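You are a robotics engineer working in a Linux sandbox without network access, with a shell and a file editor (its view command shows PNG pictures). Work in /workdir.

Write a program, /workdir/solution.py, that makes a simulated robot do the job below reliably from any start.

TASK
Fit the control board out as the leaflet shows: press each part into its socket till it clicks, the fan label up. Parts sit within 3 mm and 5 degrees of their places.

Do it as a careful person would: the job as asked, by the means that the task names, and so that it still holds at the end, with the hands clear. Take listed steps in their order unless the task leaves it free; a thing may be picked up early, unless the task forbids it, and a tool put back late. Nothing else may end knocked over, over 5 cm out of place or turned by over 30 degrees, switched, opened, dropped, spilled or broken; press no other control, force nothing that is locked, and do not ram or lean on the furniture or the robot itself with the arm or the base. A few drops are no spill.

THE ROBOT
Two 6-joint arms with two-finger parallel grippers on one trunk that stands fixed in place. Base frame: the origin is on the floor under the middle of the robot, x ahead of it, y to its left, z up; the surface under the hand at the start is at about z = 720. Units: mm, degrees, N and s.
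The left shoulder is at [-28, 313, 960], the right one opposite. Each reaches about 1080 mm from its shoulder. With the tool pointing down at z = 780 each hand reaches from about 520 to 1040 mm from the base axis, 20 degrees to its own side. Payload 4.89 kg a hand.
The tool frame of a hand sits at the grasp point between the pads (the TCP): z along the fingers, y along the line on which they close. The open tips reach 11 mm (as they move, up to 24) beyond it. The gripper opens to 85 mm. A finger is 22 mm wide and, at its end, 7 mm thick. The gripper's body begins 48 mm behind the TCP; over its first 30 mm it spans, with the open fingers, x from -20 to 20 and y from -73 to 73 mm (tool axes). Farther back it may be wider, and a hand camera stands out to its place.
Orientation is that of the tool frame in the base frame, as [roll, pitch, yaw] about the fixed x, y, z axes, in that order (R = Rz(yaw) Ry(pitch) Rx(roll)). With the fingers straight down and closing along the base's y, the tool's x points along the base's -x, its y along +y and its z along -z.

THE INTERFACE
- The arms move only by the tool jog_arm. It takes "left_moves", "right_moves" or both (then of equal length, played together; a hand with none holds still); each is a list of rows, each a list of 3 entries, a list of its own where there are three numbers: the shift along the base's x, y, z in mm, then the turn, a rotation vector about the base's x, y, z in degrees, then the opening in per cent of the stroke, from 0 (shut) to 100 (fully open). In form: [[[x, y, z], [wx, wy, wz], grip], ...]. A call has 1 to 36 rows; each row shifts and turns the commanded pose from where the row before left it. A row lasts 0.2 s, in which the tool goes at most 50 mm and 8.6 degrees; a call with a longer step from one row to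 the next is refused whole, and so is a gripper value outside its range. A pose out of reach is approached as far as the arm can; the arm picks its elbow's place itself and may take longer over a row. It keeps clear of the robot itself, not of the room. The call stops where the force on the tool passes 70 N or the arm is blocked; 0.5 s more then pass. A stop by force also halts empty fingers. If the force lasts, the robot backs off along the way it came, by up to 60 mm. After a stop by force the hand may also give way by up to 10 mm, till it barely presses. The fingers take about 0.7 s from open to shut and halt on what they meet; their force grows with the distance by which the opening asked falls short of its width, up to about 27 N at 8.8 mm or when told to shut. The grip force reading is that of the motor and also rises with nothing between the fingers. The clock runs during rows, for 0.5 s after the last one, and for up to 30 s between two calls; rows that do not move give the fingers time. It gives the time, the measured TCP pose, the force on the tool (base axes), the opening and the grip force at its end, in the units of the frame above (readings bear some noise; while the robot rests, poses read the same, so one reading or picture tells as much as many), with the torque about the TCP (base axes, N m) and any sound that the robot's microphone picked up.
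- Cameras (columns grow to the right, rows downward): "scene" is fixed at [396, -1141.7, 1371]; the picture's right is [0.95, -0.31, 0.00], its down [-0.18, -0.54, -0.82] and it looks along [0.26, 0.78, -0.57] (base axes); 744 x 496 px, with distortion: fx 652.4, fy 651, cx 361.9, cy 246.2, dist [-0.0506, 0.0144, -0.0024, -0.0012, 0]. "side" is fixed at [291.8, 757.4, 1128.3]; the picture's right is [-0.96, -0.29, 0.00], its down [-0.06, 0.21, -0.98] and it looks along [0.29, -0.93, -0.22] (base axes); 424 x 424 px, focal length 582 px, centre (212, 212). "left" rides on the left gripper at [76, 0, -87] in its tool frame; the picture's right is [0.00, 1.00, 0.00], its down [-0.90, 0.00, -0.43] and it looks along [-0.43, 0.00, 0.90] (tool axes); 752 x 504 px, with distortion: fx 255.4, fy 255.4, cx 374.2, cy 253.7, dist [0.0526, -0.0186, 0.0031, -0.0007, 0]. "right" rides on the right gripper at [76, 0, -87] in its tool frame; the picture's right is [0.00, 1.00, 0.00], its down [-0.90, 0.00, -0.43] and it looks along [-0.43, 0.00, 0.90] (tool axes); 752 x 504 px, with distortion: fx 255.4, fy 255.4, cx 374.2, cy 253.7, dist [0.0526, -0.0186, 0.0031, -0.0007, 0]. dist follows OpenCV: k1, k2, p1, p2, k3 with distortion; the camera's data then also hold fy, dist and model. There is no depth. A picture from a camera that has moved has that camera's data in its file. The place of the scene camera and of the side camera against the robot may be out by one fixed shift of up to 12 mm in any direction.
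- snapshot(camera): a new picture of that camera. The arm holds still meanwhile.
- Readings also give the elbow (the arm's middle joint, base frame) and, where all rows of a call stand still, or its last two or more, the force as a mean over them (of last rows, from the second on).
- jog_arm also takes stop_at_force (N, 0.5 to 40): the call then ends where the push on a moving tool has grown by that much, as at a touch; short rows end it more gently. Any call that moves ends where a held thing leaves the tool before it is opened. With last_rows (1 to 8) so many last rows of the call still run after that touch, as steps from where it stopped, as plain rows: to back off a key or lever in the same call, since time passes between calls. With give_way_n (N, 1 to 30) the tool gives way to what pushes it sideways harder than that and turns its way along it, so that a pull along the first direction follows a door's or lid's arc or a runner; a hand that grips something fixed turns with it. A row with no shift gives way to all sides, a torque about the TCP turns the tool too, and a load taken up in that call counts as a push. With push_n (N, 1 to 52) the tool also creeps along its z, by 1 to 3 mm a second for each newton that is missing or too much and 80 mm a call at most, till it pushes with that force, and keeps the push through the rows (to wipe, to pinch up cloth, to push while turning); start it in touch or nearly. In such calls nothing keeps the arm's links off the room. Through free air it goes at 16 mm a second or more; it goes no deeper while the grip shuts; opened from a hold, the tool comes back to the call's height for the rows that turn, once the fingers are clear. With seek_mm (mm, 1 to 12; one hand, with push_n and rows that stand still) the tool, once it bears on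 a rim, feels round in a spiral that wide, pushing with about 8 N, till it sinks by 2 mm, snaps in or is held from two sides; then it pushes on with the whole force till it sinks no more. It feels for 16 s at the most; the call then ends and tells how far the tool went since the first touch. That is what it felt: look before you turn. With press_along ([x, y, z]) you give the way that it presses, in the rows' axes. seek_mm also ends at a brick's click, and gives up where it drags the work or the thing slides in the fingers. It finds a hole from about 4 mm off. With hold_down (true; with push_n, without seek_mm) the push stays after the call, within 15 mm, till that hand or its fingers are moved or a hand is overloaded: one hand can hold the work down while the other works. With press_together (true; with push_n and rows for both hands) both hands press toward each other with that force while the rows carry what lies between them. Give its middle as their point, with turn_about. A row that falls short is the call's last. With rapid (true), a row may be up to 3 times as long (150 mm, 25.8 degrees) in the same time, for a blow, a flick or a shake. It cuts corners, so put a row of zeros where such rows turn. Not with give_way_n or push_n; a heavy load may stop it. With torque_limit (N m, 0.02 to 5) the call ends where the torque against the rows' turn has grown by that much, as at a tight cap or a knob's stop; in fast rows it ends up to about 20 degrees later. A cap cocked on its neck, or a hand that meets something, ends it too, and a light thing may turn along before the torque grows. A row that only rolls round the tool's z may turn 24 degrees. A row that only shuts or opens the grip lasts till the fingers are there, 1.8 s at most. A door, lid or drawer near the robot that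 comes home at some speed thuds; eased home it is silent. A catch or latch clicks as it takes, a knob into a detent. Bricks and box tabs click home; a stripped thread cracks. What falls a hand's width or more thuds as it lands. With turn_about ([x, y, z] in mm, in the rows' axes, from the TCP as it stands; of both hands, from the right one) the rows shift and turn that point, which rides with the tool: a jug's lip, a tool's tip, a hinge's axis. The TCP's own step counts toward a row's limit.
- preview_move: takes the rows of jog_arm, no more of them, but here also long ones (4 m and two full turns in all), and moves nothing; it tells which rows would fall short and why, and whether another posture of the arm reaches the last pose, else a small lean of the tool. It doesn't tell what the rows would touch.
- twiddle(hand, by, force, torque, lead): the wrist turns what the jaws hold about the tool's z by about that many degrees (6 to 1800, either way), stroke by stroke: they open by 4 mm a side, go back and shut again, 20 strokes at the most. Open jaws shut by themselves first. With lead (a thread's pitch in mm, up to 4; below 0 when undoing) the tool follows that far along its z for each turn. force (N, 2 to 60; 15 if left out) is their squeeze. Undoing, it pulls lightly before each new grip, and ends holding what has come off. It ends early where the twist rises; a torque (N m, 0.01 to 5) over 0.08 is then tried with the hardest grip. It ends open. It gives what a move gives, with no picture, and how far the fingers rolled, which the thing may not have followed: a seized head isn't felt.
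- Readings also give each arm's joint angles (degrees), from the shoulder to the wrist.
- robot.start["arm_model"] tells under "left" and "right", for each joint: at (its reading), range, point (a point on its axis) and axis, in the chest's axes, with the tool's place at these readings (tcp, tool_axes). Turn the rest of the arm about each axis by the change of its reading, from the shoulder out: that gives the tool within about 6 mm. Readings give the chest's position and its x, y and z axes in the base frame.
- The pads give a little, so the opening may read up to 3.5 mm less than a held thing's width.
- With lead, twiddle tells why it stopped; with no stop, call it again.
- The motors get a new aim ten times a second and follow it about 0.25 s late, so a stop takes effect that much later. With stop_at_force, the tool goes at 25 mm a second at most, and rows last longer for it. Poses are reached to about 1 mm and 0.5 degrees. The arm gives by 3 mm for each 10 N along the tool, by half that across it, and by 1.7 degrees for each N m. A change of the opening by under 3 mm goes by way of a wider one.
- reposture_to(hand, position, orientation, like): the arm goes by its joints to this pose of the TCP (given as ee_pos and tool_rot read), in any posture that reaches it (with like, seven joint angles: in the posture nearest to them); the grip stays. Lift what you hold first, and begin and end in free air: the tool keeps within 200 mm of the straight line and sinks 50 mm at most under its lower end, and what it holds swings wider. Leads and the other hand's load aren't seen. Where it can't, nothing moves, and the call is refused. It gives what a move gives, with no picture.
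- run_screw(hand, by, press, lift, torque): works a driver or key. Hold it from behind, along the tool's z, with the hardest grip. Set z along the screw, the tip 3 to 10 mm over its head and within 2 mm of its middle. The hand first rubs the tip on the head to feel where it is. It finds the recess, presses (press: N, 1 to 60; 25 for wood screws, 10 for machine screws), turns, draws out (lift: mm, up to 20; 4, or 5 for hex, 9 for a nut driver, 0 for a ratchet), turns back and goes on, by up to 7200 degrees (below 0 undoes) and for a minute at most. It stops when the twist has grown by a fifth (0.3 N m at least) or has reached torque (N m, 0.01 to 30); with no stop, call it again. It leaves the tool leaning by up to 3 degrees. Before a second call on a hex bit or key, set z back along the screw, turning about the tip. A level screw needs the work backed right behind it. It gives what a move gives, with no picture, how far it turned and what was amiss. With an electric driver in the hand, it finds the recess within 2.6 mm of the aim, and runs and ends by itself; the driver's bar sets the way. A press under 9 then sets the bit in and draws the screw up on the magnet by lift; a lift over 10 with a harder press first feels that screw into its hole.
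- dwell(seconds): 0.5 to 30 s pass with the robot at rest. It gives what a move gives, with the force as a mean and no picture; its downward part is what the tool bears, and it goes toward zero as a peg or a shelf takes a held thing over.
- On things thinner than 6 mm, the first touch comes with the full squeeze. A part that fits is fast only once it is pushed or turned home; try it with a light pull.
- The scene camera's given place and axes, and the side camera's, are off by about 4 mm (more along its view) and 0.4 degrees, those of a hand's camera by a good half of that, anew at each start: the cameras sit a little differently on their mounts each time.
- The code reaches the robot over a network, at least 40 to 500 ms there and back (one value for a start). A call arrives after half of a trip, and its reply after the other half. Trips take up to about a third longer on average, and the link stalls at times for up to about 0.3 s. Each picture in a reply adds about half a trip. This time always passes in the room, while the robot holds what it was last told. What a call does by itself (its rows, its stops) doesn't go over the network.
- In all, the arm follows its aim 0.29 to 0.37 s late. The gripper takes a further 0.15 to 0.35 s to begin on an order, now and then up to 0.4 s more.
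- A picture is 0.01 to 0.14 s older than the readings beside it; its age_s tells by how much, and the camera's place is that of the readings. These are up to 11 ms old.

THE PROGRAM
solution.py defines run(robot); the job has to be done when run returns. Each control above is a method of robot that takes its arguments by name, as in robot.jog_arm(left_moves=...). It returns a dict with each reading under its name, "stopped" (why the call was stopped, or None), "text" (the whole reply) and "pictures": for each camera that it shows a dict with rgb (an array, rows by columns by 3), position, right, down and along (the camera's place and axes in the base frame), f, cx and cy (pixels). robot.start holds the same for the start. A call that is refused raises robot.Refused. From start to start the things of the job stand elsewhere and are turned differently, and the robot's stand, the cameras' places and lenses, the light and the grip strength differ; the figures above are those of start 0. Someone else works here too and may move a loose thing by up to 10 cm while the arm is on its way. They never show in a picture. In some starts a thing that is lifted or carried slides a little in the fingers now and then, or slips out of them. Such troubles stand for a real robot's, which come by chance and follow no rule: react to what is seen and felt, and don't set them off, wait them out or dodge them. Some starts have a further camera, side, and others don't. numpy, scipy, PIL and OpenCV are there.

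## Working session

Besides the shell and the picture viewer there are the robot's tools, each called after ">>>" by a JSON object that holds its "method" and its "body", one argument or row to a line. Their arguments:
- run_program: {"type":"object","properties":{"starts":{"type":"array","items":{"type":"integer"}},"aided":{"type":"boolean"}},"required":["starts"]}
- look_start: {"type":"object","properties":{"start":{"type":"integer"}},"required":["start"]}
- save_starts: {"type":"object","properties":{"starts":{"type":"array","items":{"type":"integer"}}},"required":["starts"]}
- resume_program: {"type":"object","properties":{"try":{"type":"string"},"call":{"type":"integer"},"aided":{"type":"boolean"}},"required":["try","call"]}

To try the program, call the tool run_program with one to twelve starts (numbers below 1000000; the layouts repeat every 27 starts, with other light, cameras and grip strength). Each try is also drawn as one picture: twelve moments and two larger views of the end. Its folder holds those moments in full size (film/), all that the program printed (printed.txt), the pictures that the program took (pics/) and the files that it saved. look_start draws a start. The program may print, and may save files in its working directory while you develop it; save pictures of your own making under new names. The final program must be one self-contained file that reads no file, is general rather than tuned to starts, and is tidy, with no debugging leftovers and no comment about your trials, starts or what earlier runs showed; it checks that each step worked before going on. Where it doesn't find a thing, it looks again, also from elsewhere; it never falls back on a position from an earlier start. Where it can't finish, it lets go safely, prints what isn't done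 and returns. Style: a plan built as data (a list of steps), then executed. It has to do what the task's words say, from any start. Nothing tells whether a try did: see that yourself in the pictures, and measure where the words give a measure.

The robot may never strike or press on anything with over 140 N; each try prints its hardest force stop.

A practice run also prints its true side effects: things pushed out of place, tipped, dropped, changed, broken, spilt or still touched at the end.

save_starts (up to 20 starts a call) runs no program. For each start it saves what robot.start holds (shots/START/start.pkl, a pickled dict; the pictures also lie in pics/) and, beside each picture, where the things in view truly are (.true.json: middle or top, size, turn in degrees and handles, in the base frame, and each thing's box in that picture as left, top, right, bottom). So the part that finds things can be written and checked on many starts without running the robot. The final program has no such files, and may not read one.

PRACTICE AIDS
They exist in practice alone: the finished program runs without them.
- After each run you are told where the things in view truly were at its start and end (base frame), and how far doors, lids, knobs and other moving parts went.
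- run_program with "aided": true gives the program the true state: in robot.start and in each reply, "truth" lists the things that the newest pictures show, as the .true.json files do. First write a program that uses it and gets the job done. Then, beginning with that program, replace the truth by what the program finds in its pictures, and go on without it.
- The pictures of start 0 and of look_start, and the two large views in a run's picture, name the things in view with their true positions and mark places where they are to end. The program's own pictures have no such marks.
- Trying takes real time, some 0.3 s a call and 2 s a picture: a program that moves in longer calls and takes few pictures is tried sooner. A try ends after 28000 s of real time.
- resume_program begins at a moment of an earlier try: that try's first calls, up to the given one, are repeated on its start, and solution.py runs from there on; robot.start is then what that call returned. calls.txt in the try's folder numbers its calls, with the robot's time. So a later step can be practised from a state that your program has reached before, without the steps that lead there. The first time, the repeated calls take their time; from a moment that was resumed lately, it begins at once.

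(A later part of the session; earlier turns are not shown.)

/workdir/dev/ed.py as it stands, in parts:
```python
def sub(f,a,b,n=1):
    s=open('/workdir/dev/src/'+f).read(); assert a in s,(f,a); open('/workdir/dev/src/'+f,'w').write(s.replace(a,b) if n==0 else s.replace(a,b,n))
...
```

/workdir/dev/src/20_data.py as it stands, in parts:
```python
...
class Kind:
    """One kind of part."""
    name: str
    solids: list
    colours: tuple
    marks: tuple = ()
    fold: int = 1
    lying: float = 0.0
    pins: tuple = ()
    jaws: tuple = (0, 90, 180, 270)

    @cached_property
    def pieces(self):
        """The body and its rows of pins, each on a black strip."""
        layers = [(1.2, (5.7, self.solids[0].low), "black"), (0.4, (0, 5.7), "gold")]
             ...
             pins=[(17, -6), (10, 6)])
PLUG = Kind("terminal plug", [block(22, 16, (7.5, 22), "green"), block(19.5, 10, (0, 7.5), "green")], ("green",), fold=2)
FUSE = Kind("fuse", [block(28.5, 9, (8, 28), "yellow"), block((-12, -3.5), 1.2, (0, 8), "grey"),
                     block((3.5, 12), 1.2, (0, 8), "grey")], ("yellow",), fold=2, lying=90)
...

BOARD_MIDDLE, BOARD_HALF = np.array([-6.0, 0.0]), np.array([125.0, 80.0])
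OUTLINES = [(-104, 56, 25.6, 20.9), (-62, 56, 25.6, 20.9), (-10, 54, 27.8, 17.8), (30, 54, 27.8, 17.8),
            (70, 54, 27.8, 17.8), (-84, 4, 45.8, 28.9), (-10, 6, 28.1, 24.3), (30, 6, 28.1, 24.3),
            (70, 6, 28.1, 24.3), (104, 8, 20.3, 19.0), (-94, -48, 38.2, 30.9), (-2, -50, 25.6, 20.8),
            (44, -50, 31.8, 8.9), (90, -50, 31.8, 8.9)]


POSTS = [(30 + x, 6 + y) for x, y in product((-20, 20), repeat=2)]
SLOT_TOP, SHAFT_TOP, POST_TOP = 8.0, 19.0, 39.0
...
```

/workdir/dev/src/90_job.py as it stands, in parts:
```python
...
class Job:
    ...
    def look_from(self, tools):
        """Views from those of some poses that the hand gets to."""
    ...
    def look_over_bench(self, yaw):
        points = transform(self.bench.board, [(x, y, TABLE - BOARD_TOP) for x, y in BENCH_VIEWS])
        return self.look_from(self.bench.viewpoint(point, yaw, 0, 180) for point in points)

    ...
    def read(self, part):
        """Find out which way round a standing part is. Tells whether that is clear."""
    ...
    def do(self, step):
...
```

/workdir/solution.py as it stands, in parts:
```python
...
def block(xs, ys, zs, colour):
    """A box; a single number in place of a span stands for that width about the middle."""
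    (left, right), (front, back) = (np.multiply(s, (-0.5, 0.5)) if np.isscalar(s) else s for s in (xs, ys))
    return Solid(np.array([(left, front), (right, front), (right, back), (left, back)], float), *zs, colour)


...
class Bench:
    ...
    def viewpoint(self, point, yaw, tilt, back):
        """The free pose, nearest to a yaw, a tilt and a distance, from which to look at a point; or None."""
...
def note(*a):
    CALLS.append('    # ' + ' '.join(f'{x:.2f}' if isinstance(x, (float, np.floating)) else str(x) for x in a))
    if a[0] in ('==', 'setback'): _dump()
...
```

```bash
cd /workdir; cat dev/src/65_find* dev/src/70_grip*
```

```text
# ------------------------------------------------------------------ finding parts

def clearness(view, point):
    """How large and how little aslant a view shows a point and its surroundings."""
    ring = point + 14 * np.array([X, -X, Y, -Y, 0 * Z])
    sight = view.eye - point
    return sample(view.free, view.project(ring)).mean() ** 3 * sight[2] / (sight @ sight)


def best_views(views, point):
    ranked = sorted(views, key=lambda view: -clearness(view, point))[:3]
    return [view for view in ranked if clearness(view, point) >= 0.35 * clearness(ranked[0], point)]


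def colour_spots(kind, colours, views, middle, reach, heights):
    """Points where the views agree on a patch of some colours, the clearest first."""
    layers, places = [], []
    images = [view.likeness[[COLOURS.index(colour) for colour in colours]].max(0) for view in views]
    for height in heights:
        total = weight = 0
        level = pose((*middle[:2], TABLE + height))
        for view, image in zip(views, images):
            both, points = view.rectify(np.dstack([image / np.float32(255), view.free]), level, (reach, reach), 2.5)
            sight = view.eye - points
            worth = both[..., 1] * (sight[..., 2] / (sight ** 2).sum(-1)) ** 2
            total, weight = total + worth * both[..., 0], weight + worth
        layers.append(cv2.GaussianBlur(total / (weight + 1e-6), (0, 0), kind.shape.radius / 8))
        places.append(points)
    layers, places = np.array(layers), np.array(places)
    top = cv2.dilate(layers.max(0), np.ones((9, 9), np.uint8))
    peaks = (layers >= top) & (layers > 0.12)
    return places[peaks][np.argsort(-layers[peaks])]


def resting(kind, point, axes):
    """The pose of a part that rests on the table with its middle over a point."""
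    middle = axes @ kind.shape.middle
    return pose((point[0] - middle[0], point[1] - middle[1], TABLE - (kind.corners @ axes[2]).min()), axes)


def settled(kind, axes):
    """The axes that a part let go with some axes falls back to."""
    up = max((rest[2] for rest, _ in kind.rests), key=lambda up: up @ axes[2])
    return turn(swing(axes @ up, Z)) @ axes


def best_of(matches):
    return max(matches, key=lambda match: match[1])


def match_resting(kind, point, views, rests):
    """The best pose near a point for a part that rests on the table in one of some ways, and its score."""
    poses = np.array([resting(kind, point, turn(yaw * Z) @ axes) for axes in rests
                      for yaw in ([0] if kind.round and axes[2, 2] > 0.99 else range(0, 360, 10))])
    reach = max(10, 0.7 * kind.shape.radius)
    shifts = np.array(list(product(steps(-reach, reach, 2), steps(-reach, reach, 2), [0])))
    starts = coarse_search(kind.shape, poses, shifts, views, 3 + len(rests))
    return best_of(refine(kind.shape, start, views, ON_TABLE) for start in starts)


def match_tumbled(kind, point, views, floor):
    """The best pose near a point for a part that may lie in any way over a floor of boxes, and its score."""
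    def improved(start, rounds):
        where, value = refine(kind.shape, start, views, ANY_WAY, rounds)
        sunk = -gaps(transform(where, kind.corners), floor).min()
        return where, value - 0.02 * max(0, sunk - 2)

    spins = [0] if kind.round else np.arange(0, 360 / kind.fold, 18.0)
    axes = [turn(swing(Z, top)) @ turn(spin * Z) for top, spin in product(spread(120), spins)]
    poses = np.array([pose(point - a @ kind.shape.middle, a) for a in axes])
    reach = max(6, 0.35 * kind.shape.radius)
    shifts = np.array(list(product(steps(-reach, reach, 3), steps(-reach, reach, 3), steps(-6, 6, 4))))
    starts = coarse_search(kind.shape, poses, shifts, views, 10)
    rough = sorted((improved(start, 4) for start in starts), key=lambda found: -found[1])
    return best_of(improved(start, 7) for start, _ in rough[:3])


def ink(text, xs, ys, points):
    """How much of a mark's ink lies at some points of its face; a mark without text is a dot."""
    canvas = np.zeros((200, 600), np.float32)
    if text:
        cv2.putText(canvas, text, (20, 120), cv2.FONT_HERSHEY_SIMPLEX, 3, 1, 13)
    else:
        cv2.circle(canvas, (100, 100), 30, 1, cv2.FILLED)
    left, top, width, height = cv2.boundingRect(canvas.astype(np.uint8))
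    columns = left + width * (points[:, 0] - xs[0]) / (xs[1] - xs[0])
    rows = top + height * (ys[1] - points[:, 1]) / (ys[1] - ys[0])
    return sample(cv2.GaussianBlur(canvas, (0, 0), 6), np.c_[columns, rows])


def mark_evidence(kind, where, views):
    """Above zero where the views show the part's marks as this pose would have them."""
    evidence = 0.0
    for (text, xs, ys, height), view in product(kind.marks, views):
        points = np.array(list(product(steps(xs[0] - 1, xs[1] + 1, 0.4), steps(ys[0] - 1, ys[1] + 1, 0.4), [height])))
        sight = unit(transform(inverse(where), view.eye) - points.mean(0))
        pixels = view.project(transform(where, points))
        hidden = np.any([solid.blocks(points + 0.1 * Z, sight[None])[0] for solid in kind.solids], 0)
        if hidden.mean() > 0.3 or sample(view.free, pixels).mean() < 0.9:
            continue
        palest, model = np.ascontiguousarray(view.colour.min(-1)), ink(text, xs, ys, points)
        shifts = np.array(list(product((-0.6, 0, 0.6), repeat=2))) * view.scale(where[:3, 3])
        fit = max(np.corrcoef(model, sample(palest, pixels + shift))[0, 1] for shift in shifts)
        evidence += (fit - 0.4) * sight[2] * view.scale(where[:3, 3]) ** 2
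    return evidence


def read_marks(kind, where, views):
    """Of a pose and the same turned half round, the one that the marks speak for, and how clearly."""
    if not kind.marks:
        return where, np.inf
    turned = where @ upright(0, 0, 0, 180)
    lead = mark_evidence(kind, where, views) - mark_evidence(kind, turned, views)
    return (where if lead >= 0 else turned), abs(lead)


def pin_yaw(kind, where, views):
    """The pose of a round part turned so that its pins lie on the gold in some low views, and how well they do."""
    pins = np.array([(x, y, z) for length, y in kind.pins
                     for x, z in product(steps(-length / 2, length / 2, 2.5), steps(0.3, 5.7, 0.4))])
    columns, rows = steps(-21, 21, 0.5), steps(-13, 13, 0.5)
    window = np.stack(np.meshgrid(steps(-24, 24, 0.5), steps(-16, 16, 0.5)), -1)

    def fit(turned, view):
        middle = view.project(transform(where, 2 * Z))
        red, _, blue = np.moveaxis(sample(view.colour, middle + window), -1, 0)
        sight = unit(transform(inverse(turned), view.eye) - 2 * Z)
        seen = pins[~kind.solids[0].blocks(pins, sight[None])[0]]
        across, down = (view.project(transform(turned, seen)) - middle).T
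        model = np.exp(-0.3 * (rows[:, None] - down) ** 2) @ np.exp(-0.3 * (across[:, None] - columns) ** 2)
        return cv2.matchTemplate(np.log(red / blue), np.float32(model), cv2.TM_CCOEFF_NORMED).max()

    poses = [where @ upright(0, 0, 0, yaw) for yaw in range(180)]
    return best_of((turned, np.mean([fit(turned, view) for view in views])) for turned in poses)


# ------------------------------------------------------------------ ways to hold a part

MAX_TILT = 58.0
HOVER = 55.0


@dataclass(eq=False)
class Grip:
    """The tool's pose in a part's frame, the width between the pads, and how poor the hold is."""
    tool: np.ndarray
    width: float
    cost: float
    flat: bool

    @cached_property
    def tilt(self):
        return tilt_of(self.tool)


def find_grips(kind, across, approach, flat):
    """The holds with the jaws closing across one direction: flat on two faces, or on whatever stands out."""
    points, normals, areas = kind.surface
    touched = np.abs(normals @ across) > (0.9 if flat else 0.1)
    axes = np.c_[np.cross(across, approach), across, approach]
    (x, y, z), off_axis = (points[touched] @ axes).T, points[touched] @ np.cross(across, Z)
    depths = np.arange(z.min() + 4, min(z.max() + 3, z.min() + 32), 1.2)
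    for side, depth in product((0, -4, 4, -9, 9, -13, 13, -16, 16), depths):
        middle = kind.shape.middle @ axes[:, 0] + side
        near = (np.abs(x - middle) < 12) & (z < depth + 1.7)
        under = (np.abs(x - middle) < (11 if flat else 9)) & (z < depth) & (z > depth - 37)
        if not under.any():
            continue
        low, high, give = y[near].min(), y[near].max(), 0.4 if flat else 1.0
        patches = under & (y < low + give), under & (y > high - give)
        area = min(areas[touched][patch].sum() for patch in patches)
        if area > (12 if flat else 8):
            centre = axes @ (middle, (low + high) / 2, depth - tip_reach(high - low))
            if flat:
                off = 0.2 * np.mean([abs(off_axis[patch].mean()) for patch in patches]) + 0.2 * abs(low + high)
            else:
                off = 0.2 * abs(x[patches[0]].mean() - x[patches[1]].mean())
            yield Grip(pose(centre, axes), high - low, 25 / np.sqrt(min(area, 220)) + 0.1 * abs(side) + off, flat)


@lru_cache(maxsize=None)
def grips_from(kind, jaw, pitch):
    across = turn(jaw * Z) @ X
    return list(find_grips(kind, across, turn(pitch * across) @ -Z, True))


def flat_grips(kind, where, limit=180):
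    """The flat holds on a part in a pose that keep off the table and within an angle of the part's own axis."""
    for jaw, pitch in product(kind.jaws, np.arange(-172.5, 181, 7.5)):
        approach = where[:3, :3] @ turn(jaw * Z) @ turn(pitch * X) @ -Z
        if abs(pitch) <= limit and angle_between(approach, -Z) < MAX_TILT:
            yield from (grip for grip in grips_from(kind, jaw, pitch) if fits_over_table(where, grip))


def pinches(kind, where, chance):
    """Holds from random sides, good enough to lift a part out of a tight spot as it lies."""
    tools = [where[:3, :3].T @ tool_axes(yaw, tilt) @ turn(lean * X)
             for yaw, tilt, lean in chance.normal(0, (400, 22, 9), (200, 3))]
    return [grip for axes in tools for grip in find_grips(kind, axes[:, 1], axes[:, 2], False)
            if grip.width > 7 and fits_over_table(where, grip)]


def cheapest(options, *checks):
    """The cheapest of some (cost, option) pairs to pass all checks, or None.

    A check gives an added cost and what becomes of the option, or None.
    """
    queue = [(cost, k, 0, option) for k, (cost, option) in enumerate(options)]
    heapify(queue)
    while queue:
        cost, k, passed, option = heappop(queue)
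        if passed == len(checks):
            return cost, option
        if found := checks[passed](option):
            heappush(queue, (cost + found[0], k, passed + 1, found[1]))
    return None


def crowding(tools, opening, boxes, result):
    """The cost of the hand's being short of room in some poses, with a result; None if it has none."""
    gap = np.inf
    for tool in tools:
        gap = min(gap, clearance(tool, opening, boxes))
        if gap < 0.8:
            return None
    return 0.6 * max(0.0, 3.5 - gap), result


def fits_over_table(where, grip):
    tool = where @ grip.tool
    return -tool[2, 2] > np.cos(np.radians(MAX_TILT)) and height_over_table(tool, grip.width) > 0.8


def best_grip(where, grips, boxes, onward):
    """Of (cost, grip) pairs, the best for a part in a pose, and the opening before it.

    onward gives the cost and the way of going on with a grip, or None.
    """
    def room(grip):
        tools = [backed(where @ grip.tool, back) for back in (0, 12, 28, HOVER)]
        openings = [(cost, grip.width + play) for cost, play in ((0, 13), (0.7, 7), (2.5, 4.5))]
        return (crowding(tools, grip.width + 4.5, boxes, None)
                and cheapest(openings, lambda opening: crowding(tools, opening, boxes, (grip, opening))))

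    def effort(tool):
        return 0.05 * tilt_of(tool) + 0.003 * abs(arm_posture(tool)[1])

    options = [(cost + grip.cost + effort(where @ grip.tool), grip) for cost, grip in grips]
    return cheapest(options, room, lambda taken: (further := onward(taken[0])) and (further[0], taken))


@lru_cache(maxsize=None)
def ways_down(kind, grip):
    """How a part so held can be put on the table: a cost, its axes, and whether it then rests as usual.

    It may be let go leaning a little, as long as it falls back onto that face.
    """
    across, ways = grip.tool[:3, 1], []
    for axes, margin in kind.rests:
        if margin < 5 or axes[2, 2] < -0.5 or abs(axes[2] @ across) > 0.3:
            continue
        axes = turn(swing(axes @ across, axes @ across * (1, 1, 0))) @ axes
        usual, raising = abs(axes[2] @ kind.usual[2]) > 0.99, unit(swing(axes @ grip.tool[:3, 2], -Z))
        for lean in np.arange(0, min(0.6 * margin, 19), 6):
            rest = resting(kind, (0, 0), turn(lean * raising) @ axes)
            if fits_over_table(rest, grip):
                height = transform(rest, kind.shape.middle)[2] - TABLE
                cost = 0.3 * lean + 0.05 * tilt_of(rest @ grip.tool) + (0 if usual else 10 + 0.3 * height + 20 / margin)
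                ways.append((cost, rest[:3, :3], usual))
                break
    return ways
```

```bash
cd /workdir; cat dev/src/80_bench*
```

```text
# ------------------------------------------------------------------ what is known of the bench

SURE, LIKELY, FAINT = 0.52, 0.45, 0.3
RELEASE = 7.0
TRAVEL_HEIGHT = 64.0


@dataclass(eq=False)
class Part:
    """A part that has been found, the views that it was found in, and how well it matched them."""
    kind: Kind
    pose: np.ndarray
    score: float
    views: list
    seated: bool = False

    @property
    def middle(self):
        return transform(self.pose, self.kind.shape.middle)

    @property
    def standing(self):
        return angle_between(self.pose[:3, 2], Z) < 8

    @property
    def boxes(self):
        return [box(piece.corners.min(0), piece.corners.max(0), self.pose) for piece in self.kind.pieces]

    @property
    def body(self):
        corners = np.concatenate([solid.corners for solid in self.kind.solids])
        return box(corners.min(0), corners.max(0), self.pose)


class Bench:
    """The board, the parts found so far, and the choice of grips and places among them."""

    def __init__(self, board):
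        self.board, self.parts, self.chance = board, [], np.random.default_rng(0)
        self.on_board, self.beside, self.screens, self.floor = (
            [(board @ frame, half) for frame, half in boxes] for boxes in (BOARD_BOXES, NEIGHBOURS, LEAFLETS, FLOOR))

    def obstacles(self, without=None):
        return self.on_board + self.beside + [b for part in self.parts if part is not without for b in part.boxes]

    def loose(self, kind):
        return [part for part in self.parts if part.kind is kind and not part.seated]

    def missing(self, kind):
        return sum(step.kind is kind for step in PLAN) - sum(part.kind is kind for part in self.parts)

    def vacant(self, point):
        return gaps(point[None], self.beside + [part.body for part in self.parts])[0] > 3

    def over_board(self, point):
        return (np.abs(transform(inverse(self.board), point)[:2] - BOARD_MIDDLE) < BOARD_HALF).all()

    def seats(self, step):
        return [self.board @ upright(*step.place, yaw) for yaw in np.arange(0, 360, 360 / step.kind.fold)]

    def in_socket(self, part, step):
        return part.standing and distance(part.pose, self.seats(step)[0]) < 4

    # -------------------------------------------------------------- reading views

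    def discover(self, kind, views, middle, reach):
        """Add the missing parts of a kind that the views clearly show resting as usual."""
        spots = colour_spots(kind, kind.colours[:1], views, middle, reach, [6 if kind.lying else 14])
        spots = [spot for spot in spots if self.vacant(spot) and not self.over_board(spot)]
        found = []
        for spot in spots[:self.missing(kind) + 6]:
            seen_in = best_views(views, spot)
            found.append(Part(kind, *match_resting(kind, spot, seen_in, [kind.usual]), seen_in))
        for part in sorted(found, key=lambda part: -part.score):
            if part.score > SURE and self.missing(kind) and self.vacant(part.middle):
                self.parts.append(part)

    def forget_moved(self, views):
        """Drop the loose parts that the views show to be gone, and give their kinds."""
        gone = []
        for part in self.parts:
            seen_in = [view for view in best_views(views, part.middle) if clearness(view, part.middle) > 0.002]
            if seen_in and not part.seated and refine(part.kind.shape, part.pose, seen_in, ON_TABLE / 3)[1] < FAINT:
                gone.append(part)
        self.parts = [part for part in self.parts if part not in gone]
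        return {part.kind for part in gone}

    def recognise(self, kind, spot, views):
        """The part of a kind that best explains a spot, however it lies."""
        views = best_views(views, spot)
        where, value = match_tumbled(kind, spot, views, self.floor)
        matches = [(where, value - 0.03)]
        if not self.over_board(spot):
            matches.append(match_resting(kind, spot, views, [axes for axes, _ in kind.rests]))
        part = Part(kind, *best_of(matches), views)
        if kind.round and not part.standing:
            part.pose = part.pose @ upright(0, 0, 0, bearing(part.pose[2]) + 90 - kind.jaws[0])
        return part

    def guesses(self, kind, views, middle, reach):
        """What may be a missing part of a kind, the best first."""
        views, found = [view.without(self.parts) for view in views], []
        spots = colour_spots(kind, kind.colours, views, middle, reach, steps(7, 52, 9))
        for spot in [spot for spot in spots if self.vacant(spot)][:6]:
            if not any(part.score > SURE + 0.05 for part in found):
                found.append(self.recognise(kind, spot, views))
        return sorted((part for part in found if part.score > FAINT and self.vacant(part.middle)),
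                      key=lambda part: -part.score)

    # -------------------------------------------------------------- finding room for the hand

    def route(self, start, goal, opening, load, held):
        """Poses to go by from one to another, clear of everything, with a load's corners in the tool's frame."""
        boxes = self.obstacles(held)

        def lifted(tool):
            lowest = min(height_over_table(tool, opening), transform(tool, load)[:, 2].min() - TABLE)
            return shifted(tool, max(0, TRAVEL_HEIGHT - lowest) * Z)

        def gap(tool):
            return min(clearance(tool, opening, boxes), gaps(transform(tool, load), boxes).min())

        def check(by):
            least = min(gap(tool) for a, b in zip(by, by[1:]) for tool in way(a, b, 20))
            return 100 * max(0, wanted - least), by

        if distance(start, goal) < 12 and angle_from(start, goal) < 12:
            return [goal]
        first, last = lifted(start), lifted(goal)
        wanted = min(10, gap(first), gap(last))
        detours = [np.array(shift) for shift in ((0, 0, 0), (0, 0, 50), (-70, 0, 20), (-150, 0, 50))]
        routes = [[first, shifted(first, out), shifted(last, back), last] for out, back in product(detours, repeat=2)]
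        return cheapest([(sum(map(distance, by, by[1:])), by) for by in routes], check)[1] + [goal]

    def viewpoint(self, point, yaw, tilt, back):
        """The free pose, nearest to a yaw, a tilt and a distance, from which to look at a point; or None."""
        boxes = self.obstacles()

        def check(tool):
            sight = np.linspace(point, transform(tool, CAMERA_PLACE), 12)[2:]
            return clearance(tool, STROKE, boxes) > 12 and gaps(sight, self.beside).min() > 0 and (0, tool)

        options = [(abs(turned) + 2 * abs(leant) + farther,
                    backed(pose(point, tool_axes(yaw + turned, tilt + leant)), back + farther))
                   for turned, leant, farther in product(range(-180, 180, 20), range(-30, 41, 10), (0, 50, 110))]
        found = cheapest(options, check)
        return found and found[1]

    def low_viewpoints(self, part):
        """Two free poses, well apart, from which the camera sees under a standing part."""
        boxes, foot = self.obstacles(part), part.pose[:3, 3]

        def check(yaw):
            tool = pose(foot + 48 * Z, tool_axes(yaw, 45))
            sight = np.linspace(foot + 3 * Z, transform(tool, CAMERA_PLACE), 30)
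            return clearance(tool, STROKE, boxes) > 6 and gaps(sight, boxes).min() > 3 and (0, tool)

        free = [(yaw, found[1]) for yaw in range(-135, 136, 15) if (found := check(yaw))]
        pairs = [(abs(b - a - 60) + 0.1 * abs(a + b), [one, other])
                 for (a, one), (b, other) in product(free, repeat=2) if 30 <= b - a <= 150]
        return cheapest(pairs)[1] if pairs else []

    def seat_for(self, step, grip, boxes):
        """The best of the socket's equal seats for a part so held, as (cost, seat), or None."""
        def check(seat):
            tool = seat @ grip.tool
            sagged = pose(tool[:3, 3], turn(0.25 * swing(-Z, tool[:3, 2])) @ tool[:3, :3])
            tools = [tool, shifted(sagged, 5 * Z), backed(tool, 25), shifted(tool, 15 * Z)]
            return crowding(tools, grip.width + RELEASE, boxes, seat)

        return cheapest([(0.003 * abs(arm_posture(seat @ grip.tool)[1]), seat) for seat in self.seats(step)], check)

    def rest_for(self, part, step, grip, boxes):
        """The best free place to put down a part so held, as (cost, pose), or None.

        From there it must be possible to go on: into the socket, or else to the part's usual rest.
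        """
        def room(option):
            tools = [backed(option[0] @ grip.tool, back) for back in (0, 25, HOVER)]
            return crowding(tools, grip.width + 13, boxes, option)

        def onward(option):
            rest, usual = option
            if usual:
                upright_rest = resting(kind, transform(rest, kind.shape.middle), settled(kind, rest[:3, :3]))
                return self.straight_in(step, upright_rest, boxes) and (0, rest)
            grips = ((0, g) for g in flat_grips(kind, rest) if any(way[2] for way in ways_down(kind, g)))
            return (not grip.flat or best_grip(rest, grips, boxes, lambda _: (0,))) and (0, rest)

        kind = part.kind
        spots = transform(self.board, list(product(steps(-200, 260, 23), steps(-250, -140, 22), [-8])))
        space, reach = gaps(spots, boxes), np.linalg.norm((spots - SHOULDER)[:, :2], axis=1)
        costs = (0.1 * np.maximum(75 - space, 0) + 0.01 * np.abs(reach - 600)
                 + 0.002 * np.linalg.norm(spots - part.middle, axis=1))
        free = [k for k in np.argsort(costs) if space[k] > kind.shape.radius + 12][:8]
        ways = ways_down(kind, grip) if grip.flat else [(0, part.pose[:3, :3], False)]
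        rests = [(cost + costs[k], resting(kind, spots[k], turn(yaw * Z) @ axes), usual)
                 for cost, axes, usual in ways for k in free for yaw in range(0, 360, 30)]
        return cheapest([(cost + 0.003 * abs(arm_posture(rest @ grip.tool)[1]), (rest, usual))
                         for cost, rest, usual in rests], room, onward)

    def straight_in(self, step, where, boxes):
        """The best grip that takes a part from a pose right into its socket, or None."""
        grips = [(0.1 * grip.tilt, grip) for grip in flat_grips(step.kind, where, 45 if step.kind.lying else 0)]
        return best_grip(where, grips, boxes, lambda grip: self.seat_for(step, grip, boxes))

    def grip_for(self, part, step, direct, pinch):
        """How to take a part: the grip, the opening before it, and whether it can go straight in."""
        def onward(grip):
            return self.rest_for(part, step, grip, boxes) and (0,)

        boxes, kind = self.obstacles(part), part.kind
        if best := direct and not pinch and self.straight_in(step, part.pose, boxes):
            return *best[1], True
        flat = [(way[0], grip) for grip in flat_grips(kind, part.pose) for way in ways_down(kind, grip) if not pinch]
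        best = (best_grip(part.pose, flat, boxes, onward)
                or best_grip(part.pose, [(0, grip) for grip in pinches(kind, part.pose, self.chance)], boxes, onward))
        if not best:
            raise Setback(f"there is no way to take the {kind.name} where it lies")
        return *best[1], False

    def fingertips_on(self, part, draws, near):
        """The pose near another in which the shut fingers bear on top of a part, and the best of some draws from there.

        Each draw is a cost and a level shift.
        """
        def check(option):
            tool, draw = option
            return crowding([shifted(tool, share * draw) for share in (0, 0.3, 0.6, 1)], 0, boxes, option)

        boxes, top = self.obstacles(part), transform(part.pose, part.kind.corners)[:, 2].max()
        tools = [pose((*part.middle[:2], top + tip_reach(0)), tool_axes(bearing(self.board[:, 0]) + yaw))
                 for yaw in range(0, 360, 45)]
        found = cheapest([(cost + 0.003 * angle_from(tool, near), (shifted(tool, 0.25 * draw), draw))
                          for tool, (cost, draw) in product(tools, draws)], check)
        if not found:
            raise Setback(f"the fingers cannot get at the {part.kind.name}")
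        return found[1]

    def ways_out(self, part):
        """Level shifts that may get a part out of a tight spot, each with a cost for what is in its way."""
        boxes, points = self.obstacles(part), transform(part.pose, part.kind.shape.points) + 2 * Z
        for heading in range(0, 360, 30):
            draw = 22 * turn(heading * Z) @ X
            jam = sum(np.maximum(-gaps(points + share * draw, boxes), 0).max() for share in (0.25, 0.5, 1))
            yield jam + self.chance.exponential(2), draw
```

```bash
cd /workdir; cat dev/src/90_job*; cat dev/harness.py
```

```text
# ------------------------------------------------------------------ doing the job

TRIES = 20
LIGHT_SQUEEZE = 3.5
PUSHES = (20, 26)
OVERVIEWS = [pose((600, -430, 1080), tool_axes(0, 12)), pose((520, -620, 1080), tool_axes(10, 15)),
             pose((650, -250, 1080), tool_axes(-10, 15))]
BOARD_VIEWS = [(0, 35, 113, 0), (-40, 0, 98, 80), (40, 0, 98, -80)]
BENCH_VIEWS = [(230, -170), (0, -170), (-230, -170), (-230, 50), (-300, 170), (0, 70), (230, 70)]
BENCH_REACH = 480
KINDS = sorted({step.kind for step in PLAN}, key=lambda kind: -kind.shape.radius)


@dataclass
class Hold:
    """A part between the pads, with its pose in the tool's frame."""
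    part: Part
    grip: Grip
    width: float
    pose: np.ndarray


class Job:
    """The right arm at work on the bench."""

    def __init__(self, robot):
        self.robot, self.arm = robot, Arm(robot, "right")
        self.tool_from_camera, self.mount, self.grey = None, np.zeros(6), np.full(3, 160)
        self.bench, self.held, self.last_known = None, None, None

    # -------------------------------------------------------------- moving and looking

    def look(self):
        picture = self.robot.snapshot(camera="right")["pictures"]["right"]
        if self.tool_from_camera is None:
            self.tool_from_camera = inverse(camera_pose(picture)) @ self.arm.tool
        return View(picture, camera_pose(picture) @ self.tool_from_camera, self.arm.width,
                    self.mount, self.grey, self.bench.screens if self.bench else [])

    def travel(self, goal):
        arm, hold = self.arm, self.held
        load = transform(hold.pose, hold.part.kind.corners) if hold else np.zeros((1, 3))
        by = self.bench.route(arm.tool, goal, min(max(arm.width, arm.opening), STROKE), load, hold and hold.part)
        arrived = arm.move(*by, pace=32 if hold else 45, rest=2)
        self.check_held()
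        if not arrived or distance(arm.tool, goal) > 8:
            raise Setback(f"the hand did not get where it should ({arm.reading['stopped']})")

    def look_from(self, tools):
        """Views from those of some poses that the hand gets to."""
        self.arm.opening, views = STROKE, []
        for tool in tools:
            if tool is not None:
                with suppress(Setback):
                    self.travel(tool)
                    views.append(self.look())
        return views

    def look_round(self, point):
        return self.look_from(self.bench.viewpoint(point, yaw, tilt, 90) for yaw, tilt in ((-90, 10), (0, -10), (90, 10)))

    def look_over_bench(self, yaw):
        points = transform(self.bench.board, [(x, y, TABLE - BOARD_TOP) for x, y in BENCH_VIEWS])
        return self.look_from(self.bench.viewpoint(point, yaw, 0, 180) for point in points)

    # -------------------------------------------------------------- finding things

    def park_left_arm(self):
        left = Arm(self.robot, "left")
        goal = pose((450, 250, 1080), left.tool[:3, :3])
        left.follow([shifted(left.tool, share * (goal - left.tool)[:3, 3]) for share in np.linspace(0, 1, 15)[1:]])

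    def survey(self):
        """Find the board, set the camera right by it, and find the parts."""
        for tool in OVERVIEWS:
            self.bench = None
            self.arm.move(tool, rest=4)
            view = self.look()
            if (board := spot_board(view)) is None:
                continue
            self.bench, self.grey = Bench(board), table_grey(view, board)
            views = self.look_from(board @ pose((x, y, z), tool_axes(90 + yaw)) for x, y, z, yaw in BOARD_VIEWS)
            views += self.look_over_bench(0)
            board, self.mount, shares = fit_board(views, align_outlines(views[0], board), self.mount)
            note("board", board[:2, 3], bearing(board[:, 0]), self.mount, np.array(shares))
            if sum(share > 0.3 for share in shares) >= 3:
                self.bench = Bench(board)
                for kind in KINDS:
                    self.bench.discover(kind, views, board[:3, 3], BENCH_REACH)
                note("survey", [(k.name, self.bench.missing(k)) for k in KINDS if self.bench.missing(k)], min(p.score for p in self.bench.parts))
                for kind in filter(self.bench.missing, KINDS):
                    self.search(kind, None)
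                return
        raise Failed("the board was not found")

    def sweeps(self, near):
        """Ever wider looks: the views of each, and the middle and the reach of what they cover."""
        if near is not None:
            yield self.look_round(near), near, 160
        for yaw in (0, -80, 80):
            yield self.look_over_bench(yaw), self.bench.board[:3, 3], BENCH_REACH

    def search(self, kind, near):
        """Look for a missing part until it is found, and note what else has moved."""
        bench = self.bench
        for views, middle, reach in filter(lambda sweep: sweep[0], self.sweeps(near)):
            for other in bench.forget_moved(views) | {other for other in KINDS if bench.missing(other)}:
                note("rediscover", other.name)
                if other is not kind:
                    bench.discover(other, views, middle, reach)
            for part in bench.guesses(kind, views, middle, reach)[:2]:
                note("guess", part.middle, part.score)
                if middle is not near or np.linalg.norm((part.middle - near)[:2]) > 30:
                    closer = [view.without(bench.parts) for view in self.look_round(part.middle)]
                    part = bench.recognise(kind, part.middle, closer + part.views)
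                note("found", kind.name, part.middle, "tilt", angle_between(part.pose[:3, 2], Z), part.score)
                if part.score > LIKELY and bench.vacant(part.middle):
                    bench.parts.append(part)
                    return

    def forget(self, part, near):
        """Give up what was known of a part, but for where to look for it."""
        self.bench.parts.remove(part)
        self.held, self.last_known = None, near

    def lose(self, part, near, why):
        self.forget(part, near)
        raise Setback(why)

    def confirm(self, part, share):
        """From just over a part, see that it still matches by some share of its score, and exactly how it lies."""
        view, kind = self.look(), part.kind
        where, value = refine(kind.shape, part.pose, [view], ON_TABLE)
        note("confirm", round(value, 2), round(part.score, 2), round(distance(where, part.pose), 1))
        if value < share * part.score or distance(where, part.pose) > 5:
            self.lose(part, part.middle, f"the {kind.name} is not where it was")
        unmoved = distance(where, part.pose) < 2.5 and angle_from(where, part.pose) < 6
        part.views = [view] + (part.views[:3] if unmoved else [])
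        matches = [refine(kind.shape, where, part.views, ON_TABLE / 2)]
        if not self.bench.over_board(part.middle):
            matches.append(match_resting(kind, part.middle, part.views, [kind.usual]))
        if not part.standing:
            leaning, value = refine(kind.shape, where, part.views, ANY_WAY)
            matches.append((leaning, value - 0.03))
        note("matches", *[f"{s:.3f}/{np.linalg.norm(turn_vector(w @ inverse(where))):.0f}" for w, s in matches])
        part.pose = refine(kind.shape, best_of(matches)[0], [view], ON_TABLE / 2)[0]

    def read(self, part):
        """Find out which way round a standing part is. Tells whether that is clear."""
        if not part.standing:
            return True
        if part.kind.round and part.kind.pins:
            if not (views := self.look_from(self.bench.low_viewpoints(part))):
                return False
            part.pose, fit = pin_yaw(part.kind, part.pose, views)
            note("pins", fit, bearing(part.pose[:, 0]))
            return fit > 0.6
        part.pose, lead = read_marks(part.kind, part.pose, part.views)
        if lead < 0.25:
            note("marks", lead)
            part.views = self.look_round(part.middle) + part.views
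            part.pose, lead = read_marks(part.kind, part.pose, part.views)
        note("marks", lead)
        return lead > 0.1

    # -------------------------------------------------------------- handling a part

    def take(self, part, step, misses):
        """Pick a part up. Tells whether it can go straight into its socket."""
        arm, name, pinch = self.arm, part.kind.name, misses >= 2
        grip, arm.opening, _ = self.bench.grip_for(part, step, True, pinch)
        self.travel(backed(part.pose @ grip.tool, HOVER))
        self.confirm(part, 0.45 if misses else 0.72)
        grip, opening, direct = self.bench.grip_for(part, step, self.read(part), pinch)
        goal, arm.opening = part.pose @ grip.tool, opening
        note("take", part.kind.name, part.middle, "w", grip.width, opening, "tilt", tilt_of(goal), direct, grip.flat)
        self.travel(backed(goal, HOVER))
        if not (arm.move(backed(goal, 4), stop_at_force=6) and arm.move(goal, stop_at_force=6)):
            if distance(arm.tool, goal) > 3:
                self.withdraw()
                self.lose(part, part.middle, f"something is in the way at the {name}")
        arm.set_opening(0)
        note("closed", arm.width)
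        if not (-4.5 < arm.width - grip.width < 2 if grip.flat else arm.width > 5):
            arm.set_opening(opening)
            self.withdraw()
            self.lose(part, part.middle, f"the fingers did not close well on the {name}")
        in_hand = pose((inverse(arm.tool) @ goal)[:3, 3] * (1, 0, 1)) @ inverse(grip.tool)
        self.held = Hold(part, grip, arm.width, in_hand)
        arm.set_opening(arm.width - LIGHT_SQUEEZE)
        arm.move(shifted(arm.tool, 12 * Z), pace=6, rest=0)
        self.check_held()
        return direct

    def check_held(self):
        hold = self.held
        if hold and (self.arm.width < hold.width - 2.2 or "left the tool" in self.arm.reading["text"]):
            under = np.r_[self.arm.tool[:2, 3], BOARD_TOP]
            self.withdraw()
            self.lose(hold.part, under, f"the {hold.part.kind.name} slipped out of the fingers")

    def withdraw(self):
        self.arm.move(backed(self.arm.tool, HOVER), pace=15, rest=2)

    def release(self, play):
        """Open the fingers and draw back. Gives the part that was held."""
        hold, self.held = self.held, None
        hold.part.pose = self.arm.tool @ hold.pose
        self.arm.set_opening(hold.width + 2 + play)
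        self.withdraw()
        return hold.part

    def set_down(self, depth):
        """Lower the held part until it rests on something, and let go of it."""
        self.arm.move(shifted(self.arm.tool, -depth * Z), stop_at_force=3, pace=3)
        self.check_held()
        part = self.release(13)
        self.forget(part, part.middle)

    def put_aside(self, step):
        """Put the held part on a free place, to take it anew."""
        hold = self.held
        found = self.bench.rest_for(hold.part, step, hold.grip, self.bench.obstacles(hold.part))
        goal = (found[1] if found else hold.part.pose) @ hold.grip.tool
        note("put down", goal[:3, 3], tilt_of(goal), "part tilt", angle_between((goal @ hold.pose)[:3, 2], Z))
        self.travel(shifted(goal, 15 * Z))
        self.set_down(self.arm.tool[2, 3] - goal[2, 3] + 0.5)

    def insert(self, step):
        """Bring the held part over its socket and press it in. Tells whether it clicked."""
        arm, hold = self.arm, self.held
        seat = self.bench.seat_for(step, hold.grip, self.bench.obstacles(hold.part))[1]
        goal = shifted(seat, (step.entry + 2.5 - step.place[2]) * Z) @ inverse(hold.pose)
        self.travel(shifted(goal, 12 * Z))
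        for push in PUSHES:
            clicks = arm.clicks
            if (arm.move(shifted(goal, 6 * Z), stop_at_force=4, rest=0)
                    and arm.move(goal, stop_at_force=4, pace=3, rest=0)):
                arm.settle(goal)
            self.check_held()
            arm.set_opening(0)
            arm.follow([], rest=3, push_n=push, seek_mm=3, press_along=[0, 0, -1])
            note("pressed", (inverse(seat) @ arm.tool @ hold.pose)[:3, 3], round(angle_from(seat, arm.tool @ hold.pose), 1), arm.clicks > clicks)
            if arm.clicks > clicks:
                self.release(RELEASE).pose = seat
                return True
            self.check_held()
            arm.set_opening(hold.width - LIGHT_SQUEEZE)
            arm.move(shifted(goal, 12 * Z), pace=5, rest=2)
            self.check_held()
        return False

    def touch(self, tool):
        """Bring the shut fingers down to a pose or a little beyond. Tells whether they met something."""
        self.arm.set_opening(0)
        self.travel(backed(tool, 15))
        return not self.arm.move(backed(tool, -6), stop_at_force=3, rest=0)

    def press_home(self, part, step):
        """Press a part flat in its socket with the shut fingers. Tells whether it sits at the right height."""
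        arm = self.arm
        if self.touch(self.bench.fingertips_on(part, [(0, np.zeros(3))], arm.tool)[0]):
            arm.follow([], rest=8, push_n=PUSHES[0], give_way_n=1)
        proud = arm.tool[2, 3] - tip_reach(0) - BOARD_TOP - step.place[2] - step.kind.corners[:, 2].max()
        self.withdraw()
        note("seated", proud)
        part.seated, part.views = -4.5 < proud < 2.5, []
        return part.seated

    def shove(self, part):
        """Draw a part that cannot be taken a little way along with the shut fingers."""
        arm = self.arm
        tool, draw = self.bench.fingertips_on(part, list(self.bench.ways_out(part)), arm.tool)
        note("shove", part.middle, draw)
        if self.touch(tool):
            arm.move(shifted(arm.tool, -1.5 * Z), rest=0)
            arm.move(shifted(arm.tool, draw), stop_at_force=10)
        self.withdraw()
        self.forget(part, part.middle)

    # -------------------------------------------------------------- the steps

    def choose(self, kind):
        """The loose part of a kind to take next: one that lies on the board, else the one with most room."""
        bench, near, self.last_known = self.bench, self.last_known, None
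        if near is not None or not bench.loose(kind):
            self.search(kind, near)
        if not bench.loose(kind):
            raise Failed(f"no loose {kind.name} was found")
        return max(bench.loose(kind), key=lambda part: (bench.over_board(part.middle),
                                                        gaps(part.middle[None], bench.obstacles(part))[0]))

    def attempt(self, step, misses):
        """One try at a step, in another way after several misses in a row. Tells whether the step is done."""
        part = self.choose(step.kind)
        if self.bench.in_socket(part, step) and self.press_home(part, step):
            return True
        if misses >= 3:
            self.shove(part)
        elif not (self.take(part, step, misses) and self.insert(step)):
            self.put_aside(step)
        elif self.press_home(part, step):
            return True
        else:
            self.lose(part, part.middle, f"the {part.kind.name} does not sit right")
        return False

    def do(self, step):
        misses, why, self.last_known = 0, "it did not click", None
        for _ in range(TRIES):
            try:
                if self.attempt(step, misses):
                    return
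                misses = 0
            except Setback as setback:
                misses, why = (misses + 1) % 4, str(setback)
                note("setback", why)
                with suppress(Setback):
                    if self.held:
                        self.set_down(self.arm.tool[2, 3] - TABLE)
        raise Failed(why)


def run(robot):
    job, undone = Job(robot), {}
    try:
        job.park_left_arm()
        job.survey()
    except (Setback, Failed) as failure:
        print(f"Not done: no part is fitted: {failure}.")
        return
    for step in PLAN:
        note("==", step.socket)
        try:
            if step.covers in undone:
                raise Failed(f"it would cover the empty {step.covers}")
            job.do(step)
        except Failed as failure:
            undone[step.socket] = f"the {step.kind.name} is not on {step.socket}: {failure}"
    with suppress(Setback):
        job.travel(OVERVIEWS[0])
    print("\n".join(f"Not done: {what}." for what in undone.values()) or "All parts are fitted.")


# ---- development harness
import pickle as _pickle, time as _time, resource as _res
LOG = []; CALLS = []; SPY = None
np.set_printoptions(suppress=True, linewidth=220, precision=2)
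def note(*a):
    CALLS.append('    # ' + ' '.join(f'{x:.2f}' if isinstance(x, (float, np.floating)) else str(x) for x in a))
    if a[0] in ('==', 'setback'): _dump()
def _dump():
    _pickle.dump(LOG, open('log.pkl', 'wb'))
    if JOB and JOB.bench:
        _pickle.dump((JOB.bench.board, JOB.mount, JOB.grey, JOB.tool_from_camera), open('cal.pkl', 'wb'))
        _pickle.dump([(p.kind.name, p.pose.copy(), p.seated) for p in JOB.bench.parts], open('parts.pkl', 'wb'))
    open('trace.txt', 'w').write('\n'.join(CALLS) + f'\nmem {_res.getrusage(0).ru_maxrss // 1024}\n')
class _Spy:
    def __init__(s, robot): s._r = robot; s.start = robot.start; s.Refused = robot.Refused; s.n = 0; s.last = robot.start
    def __getattr__(s, name):
        def call(**k):
            r = getattr(s._r, name)(**k); s.n += 1
            if name == 'snapshot':
                held = JOB.held if JOB else None
                LOG.append(dict(n=s.n, pic={a: b for a, b in r['pictures'][k['camera']].items() if a != 'rgb'}, cam=k['camera'], truth=r.get('truth'),
                                held=held and (held.part.kind.name, held.pose.copy()),
                                parts=JOB and JOB.bench and [(p.kind.name, p.pose.copy(), p.seated) for p in JOB.bench.parts],
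                                read={a: b for a, b in s.last.items() if a not in ('pictures', 'truth', 'arm_model')}))
                CALLS.append(f"{s.n} picture {len(LOG) - 1}")
            elif name != 'preview_move':
                s.last = r
                extra = [l[:200] for l in r['text'].split('\n') if not l.startswith(('left_', 'right_', 'time_s', 'chest', 'right joints', 'left joints', 'stops so far', 'truth', 'stopped'))]
                opts = {a: b for a, b in k.items() if not a.endswith('moves')}
                CALLS.append(f"{s.n} t={r['time_s']} {r['right_ee_pos']} {r['right_tool_rot']} F{r['right_contact_force']} w{r['right_grip_width']} {opts or ''} {r['stopped'] or ''} {' | '.join(extra)}")
            return r
        return call
JOB = None
_init = Job.__init__
def _spy_init(self, robot):
    global JOB
    _init(self, robot); JOB = self
Job.__init__ = _spy_init
_run = run
def run(robot):
    global SPY
    SPY = _Spy(robot); t0 = _time.time()
    try:
        _run(SPY)
        t = SPY.snapshot(camera='right').get('truth')
        if t:
            t = t['things'] if isinstance(t, dict) else t
            print('tilts', [(x['name'][:6], x['tilt']) for x in t if x.get('tilt')], 'of', len(t))
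    finally:
        _dump()
        print('real', round(_time.time() - t0), 'cpu', round(_time.process_time()), 'mem', _res.getrusage(0).ru_maxrss // 1024, '|', '; '.join(c[14:].replace('the ','').replace(' out of fingers','') for c in CALLS if c.startswith('    # setback'))[:500])
```

```bash
cd /workdir; ls runs | tail -20; grep -h "# board" runs/02[3-6]*/*/trace.txt runs/02[3-6]*/trace.txt 2>/dev/null | cut -c1-220; cat dev/sum.sh; cat dev/ed.py; awk 'length>120{print FILENAME": "FNR": "length}' dev/src/*.py
```

```text
019_start4
019_start5
019_start6
020_start5
021_start6
022_start7
023_start62
023_start63
023_start64
023_start65
024_start62
025_start62
026_start66
026_start67
026_start68
026_start69
026_start70
026_start71
026_start72
026_start73
    # board [ 833.62 -346.42] -90.00 [ 0.49  1.31  0.02 -0.07  0.02 -0.1 ] [0.48 0.49 0.48 0.11 0.31 0.12 0.51 0.08 0.47 0.32]
    # board [ 683.65 -445.48] -89.95 [-1.01  1.59 -0.09 -0.03 -0.1   0.1 ] [0.6  0.57 0.53 0.12 0.38 0.15 0.6  0.15 0.5  0.33]
    # board [ 732.68 -346.41] -90.01 [-1.77  1.02  2.21  0.14  0.13  0.13] [0.6  0.58 0.53 0.12 0.43 0.09 0.6  0.13 0.55 0.36]
    # board [ 733.08 -345.14] -90.00 [ 0.27  2.12  0.05  0.05  0.15 -0.16] [0.36 0.36 0.4  0.01 0.12 0.05 0.33 0.08 0.32 0.1 ]
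    # board [ 733.31 -395.08] -90.01 [ 1.72 -1.37 -3.39 -0.18 -0.18 -0.01] [0.39 0.33 0.45 0.01 0.09 0.03 0.41 0.08 0.24 0.06]
    # board [ 732.53 -445.99] -89.99 [ 0.75  0.47 -2.72  0.12 -0.13 -0.16] [0.6  0.58 0.57 0.13 0.37 0.17 0.64 0.19 0.57 0.37]
    # board [ 883.42 -396.58] -89.99 [-1.62 -0.1  -4.78 -0.1   0.09  0.27] [0.48 0.54 0.52 0.16 0.37 0.14 0.47 0.08 0.51 0.3 ]
    # board [ 732.7  -346.24] -90.01 [-2.21  0.68 -1.71 -0.21  0.28 -0.11] [0.5  0.56 0.53 0.07 0.34 0.15 0.61 0.09 0.57 0.32]
    # board [ 682.71 -396.25] -89.97 [ 0.98  0.4   7.39 -0.05  0.03 -0.08] [0.59 0.61 0.53 0.1  0.36 0.16 0.59 0.19 0.58 0.36]
    # board [ 732.89 -346.2 ] -89.98 [-0.24  1.62 -4.06  0.05  0.26 -0.18] [0.49 0.56 0.52 0.06 0.29 0.15 0.63 0.13 0.56 0.39]
    # board [ 682.71 -445.82] -90.01 [ 0.87 -0.94  1.08  0.02  0.04 -0.14] [0.5  0.46 0.54 0.03 0.27 0.07 0.56 0.16 0.5  0.17]
    # board [ 783.25 -445.83] -90.01 [ 1.24  0.45  1.46 -0.28 -0.21  0.08] [0.54 0.54 0.53 0.14 0.41 0.14 0.64 0.15 0.49 0.38]
#!/bin/sh
# sum.sh run [from to] : compact notes
awk -v a="== ${2:-}" -v b="== ${3:-zzz}" 'BEGIN{f=(a=="== ")} index($0,a){f=1} f&&index($0,b){exit} f' /workdir/runs/$1/trace.txt | grep -E "^    #" | grep -v "${X:-marks\|closed\|rediscover}" | cut -c7-130 | awk '{printf "%s%s", $0, (/^seated/||/^setback/||/^put/||/^chaos/||/^survey/)?"\n":" | "}' | sed 's/  */ /g; s/\[ /[/g; s/ \]/]/g; s/\(\.[0-9]\)[0-9]\([] ]\)/\1\2/g' | cut -c1-${W:-420}
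def sub(f,a,b,n=1):
    s=open('/workdir/dev/src/'+f).read(); assert a in s,(f,a); open('/workdir/dev/src/'+f,'w').write(s.replace(a,b) if n==0 else s.replace(a,b,n))
def between(f,a,b,new):
    s=open('/workdir/dev/src/'+f).read(); i=s.index(a); j=s.index(b,i) if b else len(s); open('/workdir/dev/src/'+f,'w').write(s[:i]+new+s[j:])
dev/src/20_data.py: 72: 121
dev/src/90_job.py: 60: 122
dev/src/90_job.py: 90: 145
dev/src/90_job.py: 243: 145
```

```bash
cd /workdir/dev; cp -r src src_v3; python3 - <<'E'
from ed import *
sub('90_job.py','if sum(share > 0.3 for share in shares) >= 3:','if sum(share > 0.2 for share in shares) >= 3:')
sub('90_job.py','''            views += self.look_over_bench(0)
            board, self.mount''','''            views += self.look_over_bench(0)
            if len(views) < 3:
                continue
            board, self.mount''')
sub('90_job.py','''        return self.look_from(self.bench.viewpoint(point, yaw, tilt, 90) for yaw, tilt in ((-90, 10), (0, -10), (90, 10)))''',
'''        return self.look_from(self.bench.viewpoint(point, yaw, tilt, 90) for yaw, tilt in CLOSE_VIEWS)''')
sub('90_job.py','''BENCH_REACH = 480
''','''CLOSE_VIEWS = [(-90, 10), (0, -10), (90, 10)]
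BENCH_REACH = 480
''')
sub('20_data.py','''PLUG = Kind("terminal plug", [block(22, 16, (7.5, 22), "green"), block(19.5, 10, (0, 7.5), "green")], ("green",), fold=2)''',
'''PLUG = Kind("terminal plug", [block(22, 16, (7.5, 22), "green"), block(19.5, 10, (0, 7.5), "green")],
            ("green",), fold=2)''')
sub('20_data.py','''    """One kind of part."""''','''    """One kind of part.

    colours are those to look for it by; marks are what tells its front from its back, each a text with its
    spans and its height; fold is the number of ways round in which it fits; lying is its roll as laid out;
    pins are rows, each a length and a y; jaws are the bearings across which it can be gripped.
    """''')
sub('90_job.py','''                note("setback", why)
''','''                note("setback", why)
                print(f"{step.socket}: {why}.")
''')
sub('20_data.py','''          (44, -50, 31.8, 8.9), (90, -50, 31.8, 8.9)]


POSTS''','''          (44, -50, 31.8, 8.9), (90, -50, 31.8, 8.9)]
POSTS''')
sub('20_data.py','''BOARD_MIDDLE, BOARD_HALF = np.array([-6.0, 0.0]), np.array([125.0, 80.0])
OUTLINES''','''BOARD_MIDDLE, BOARD_HALF = np.array([-6.0, 0.0]), np.array([125.0, 80.0])
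# The white outlines printed round the sockets: x, y, width, depth.
OUTLINES''')
sub('90_job.py','''    def do(self, step):
''','''    def do(self, step):
        """Try a step until it is done, putting down whatever is in the hand after a setback."""
''')
E
cat > final.py <<'E'
import glob,ast,re
s=''.join(open(f).read() for f in sorted(glob.glob('/workdir/dev/src/*.py')))
s='\n'.join(l for l in s.split('\n') if not l.strip().startswith('note(')).rstrip('\n')+'\n'
t=ast.parse(s)
open('/workdir/solution.py','w').write(s)
# unused names
defs=set()
for n in ast.walk(t):
    if isinstance(n,(ast.FunctionDef,ast.ClassDef)): defs.add(n.name)
    if isinstance(n,ast.Name) and isinstance(n.ctx,ast.Store): defs.add(n.id)
    if isinstance(n,ast.Attribute) and isinstance(n.ctx,ast.Store): defs.add(n.attr)
    if isinstance(n,ast.arg): defs.add(n.arg)
    if isinstance(n,(ast.Import,ast.ImportFrom)):
        for a in n.names: defs.add(a.asname or a.name)
used={n.id for n in ast.walk(t) if isinstance(n,ast.Name) and isinstance(n.ctx,ast.Load)}|{n.attr for n in ast.walk(t) if isinstance(n,ast.Attribute) and isinstance(n.ctx,ast.Load)}
print('unused',defs-used)
for f in ast.walk(t):
    if isinstance(f,ast.FunctionDef):
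        st={n.id for n in ast.walk(f) if isinstance(n,ast.Name) and isinstance(n.ctx,ast.Store)}|{a.arg for a in f.args.args}
        ld={n.id for n in ast.walk(f) if isinstance(n,ast.Name) and isinstance(n.ctx,ast.Load)}
        if st-ld-{'_','self'}: print(f.name,st-ld)
import builtins
print('undefined',{n.id for n in ast.walk(t) if isinstance(n,ast.Name)}-defs-set(dir(builtins))-{h.name for h in ast.walk(t) if isinstance(h,ast.ExceptHandler)})
print(len(s.split('\n')),'lines; long:',[i+1 for i,l in enumerate(s.split('\n')) if len(l)>120])
E
python3 final.py; grep -n "note\|#" ../solution.py; cd ..; python3 -c "import solution"; rm -rf __pycache__
```

```text
unused {'_', '__init__'}
undefined set()
1731 lines; long: []
33:# ------------------------------------------------------------------ geometry
116:# ------------------------------------------------------------------ shapes
241:# ------------------------------------------------------------------ the parts and the board
332:# The white outlines printed round the sockets: x, y, width, depth.
340:# The board with all that stands on it, and the things round it, as boxes in the board's frame.
375:# ------------------------------------------------------------------ the hand and the arm
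536:# ------------------------------------------------------------------ pictures
666:# ------------------------------------------------------------------ finding the board
770:# ------------------------------------------------------------------ matching a part to pictures
881:# ------------------------------------------------------------------ finding parts
1017:# ------------------------------------------------------------------ ways to hold a part
1154:# ------------------------------------------------------------------ what is known of the bench
1217:    # -------------------------------------------------------------- reading views
1263:    # -------------------------------------------------------------- finding room for the hand
1402:# ------------------------------------------------------------------ doing the job
1433:    # -------------------------------------------------------------- moving and looking
1468:    # -------------------------------------------------------------- finding things
1506:        """Look for a missing part until it is found, and note what else has moved."""
1560:    # -------------------------------------------------------------- handling a part
1669:    # -------------------------------------------------------------- the steps
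```

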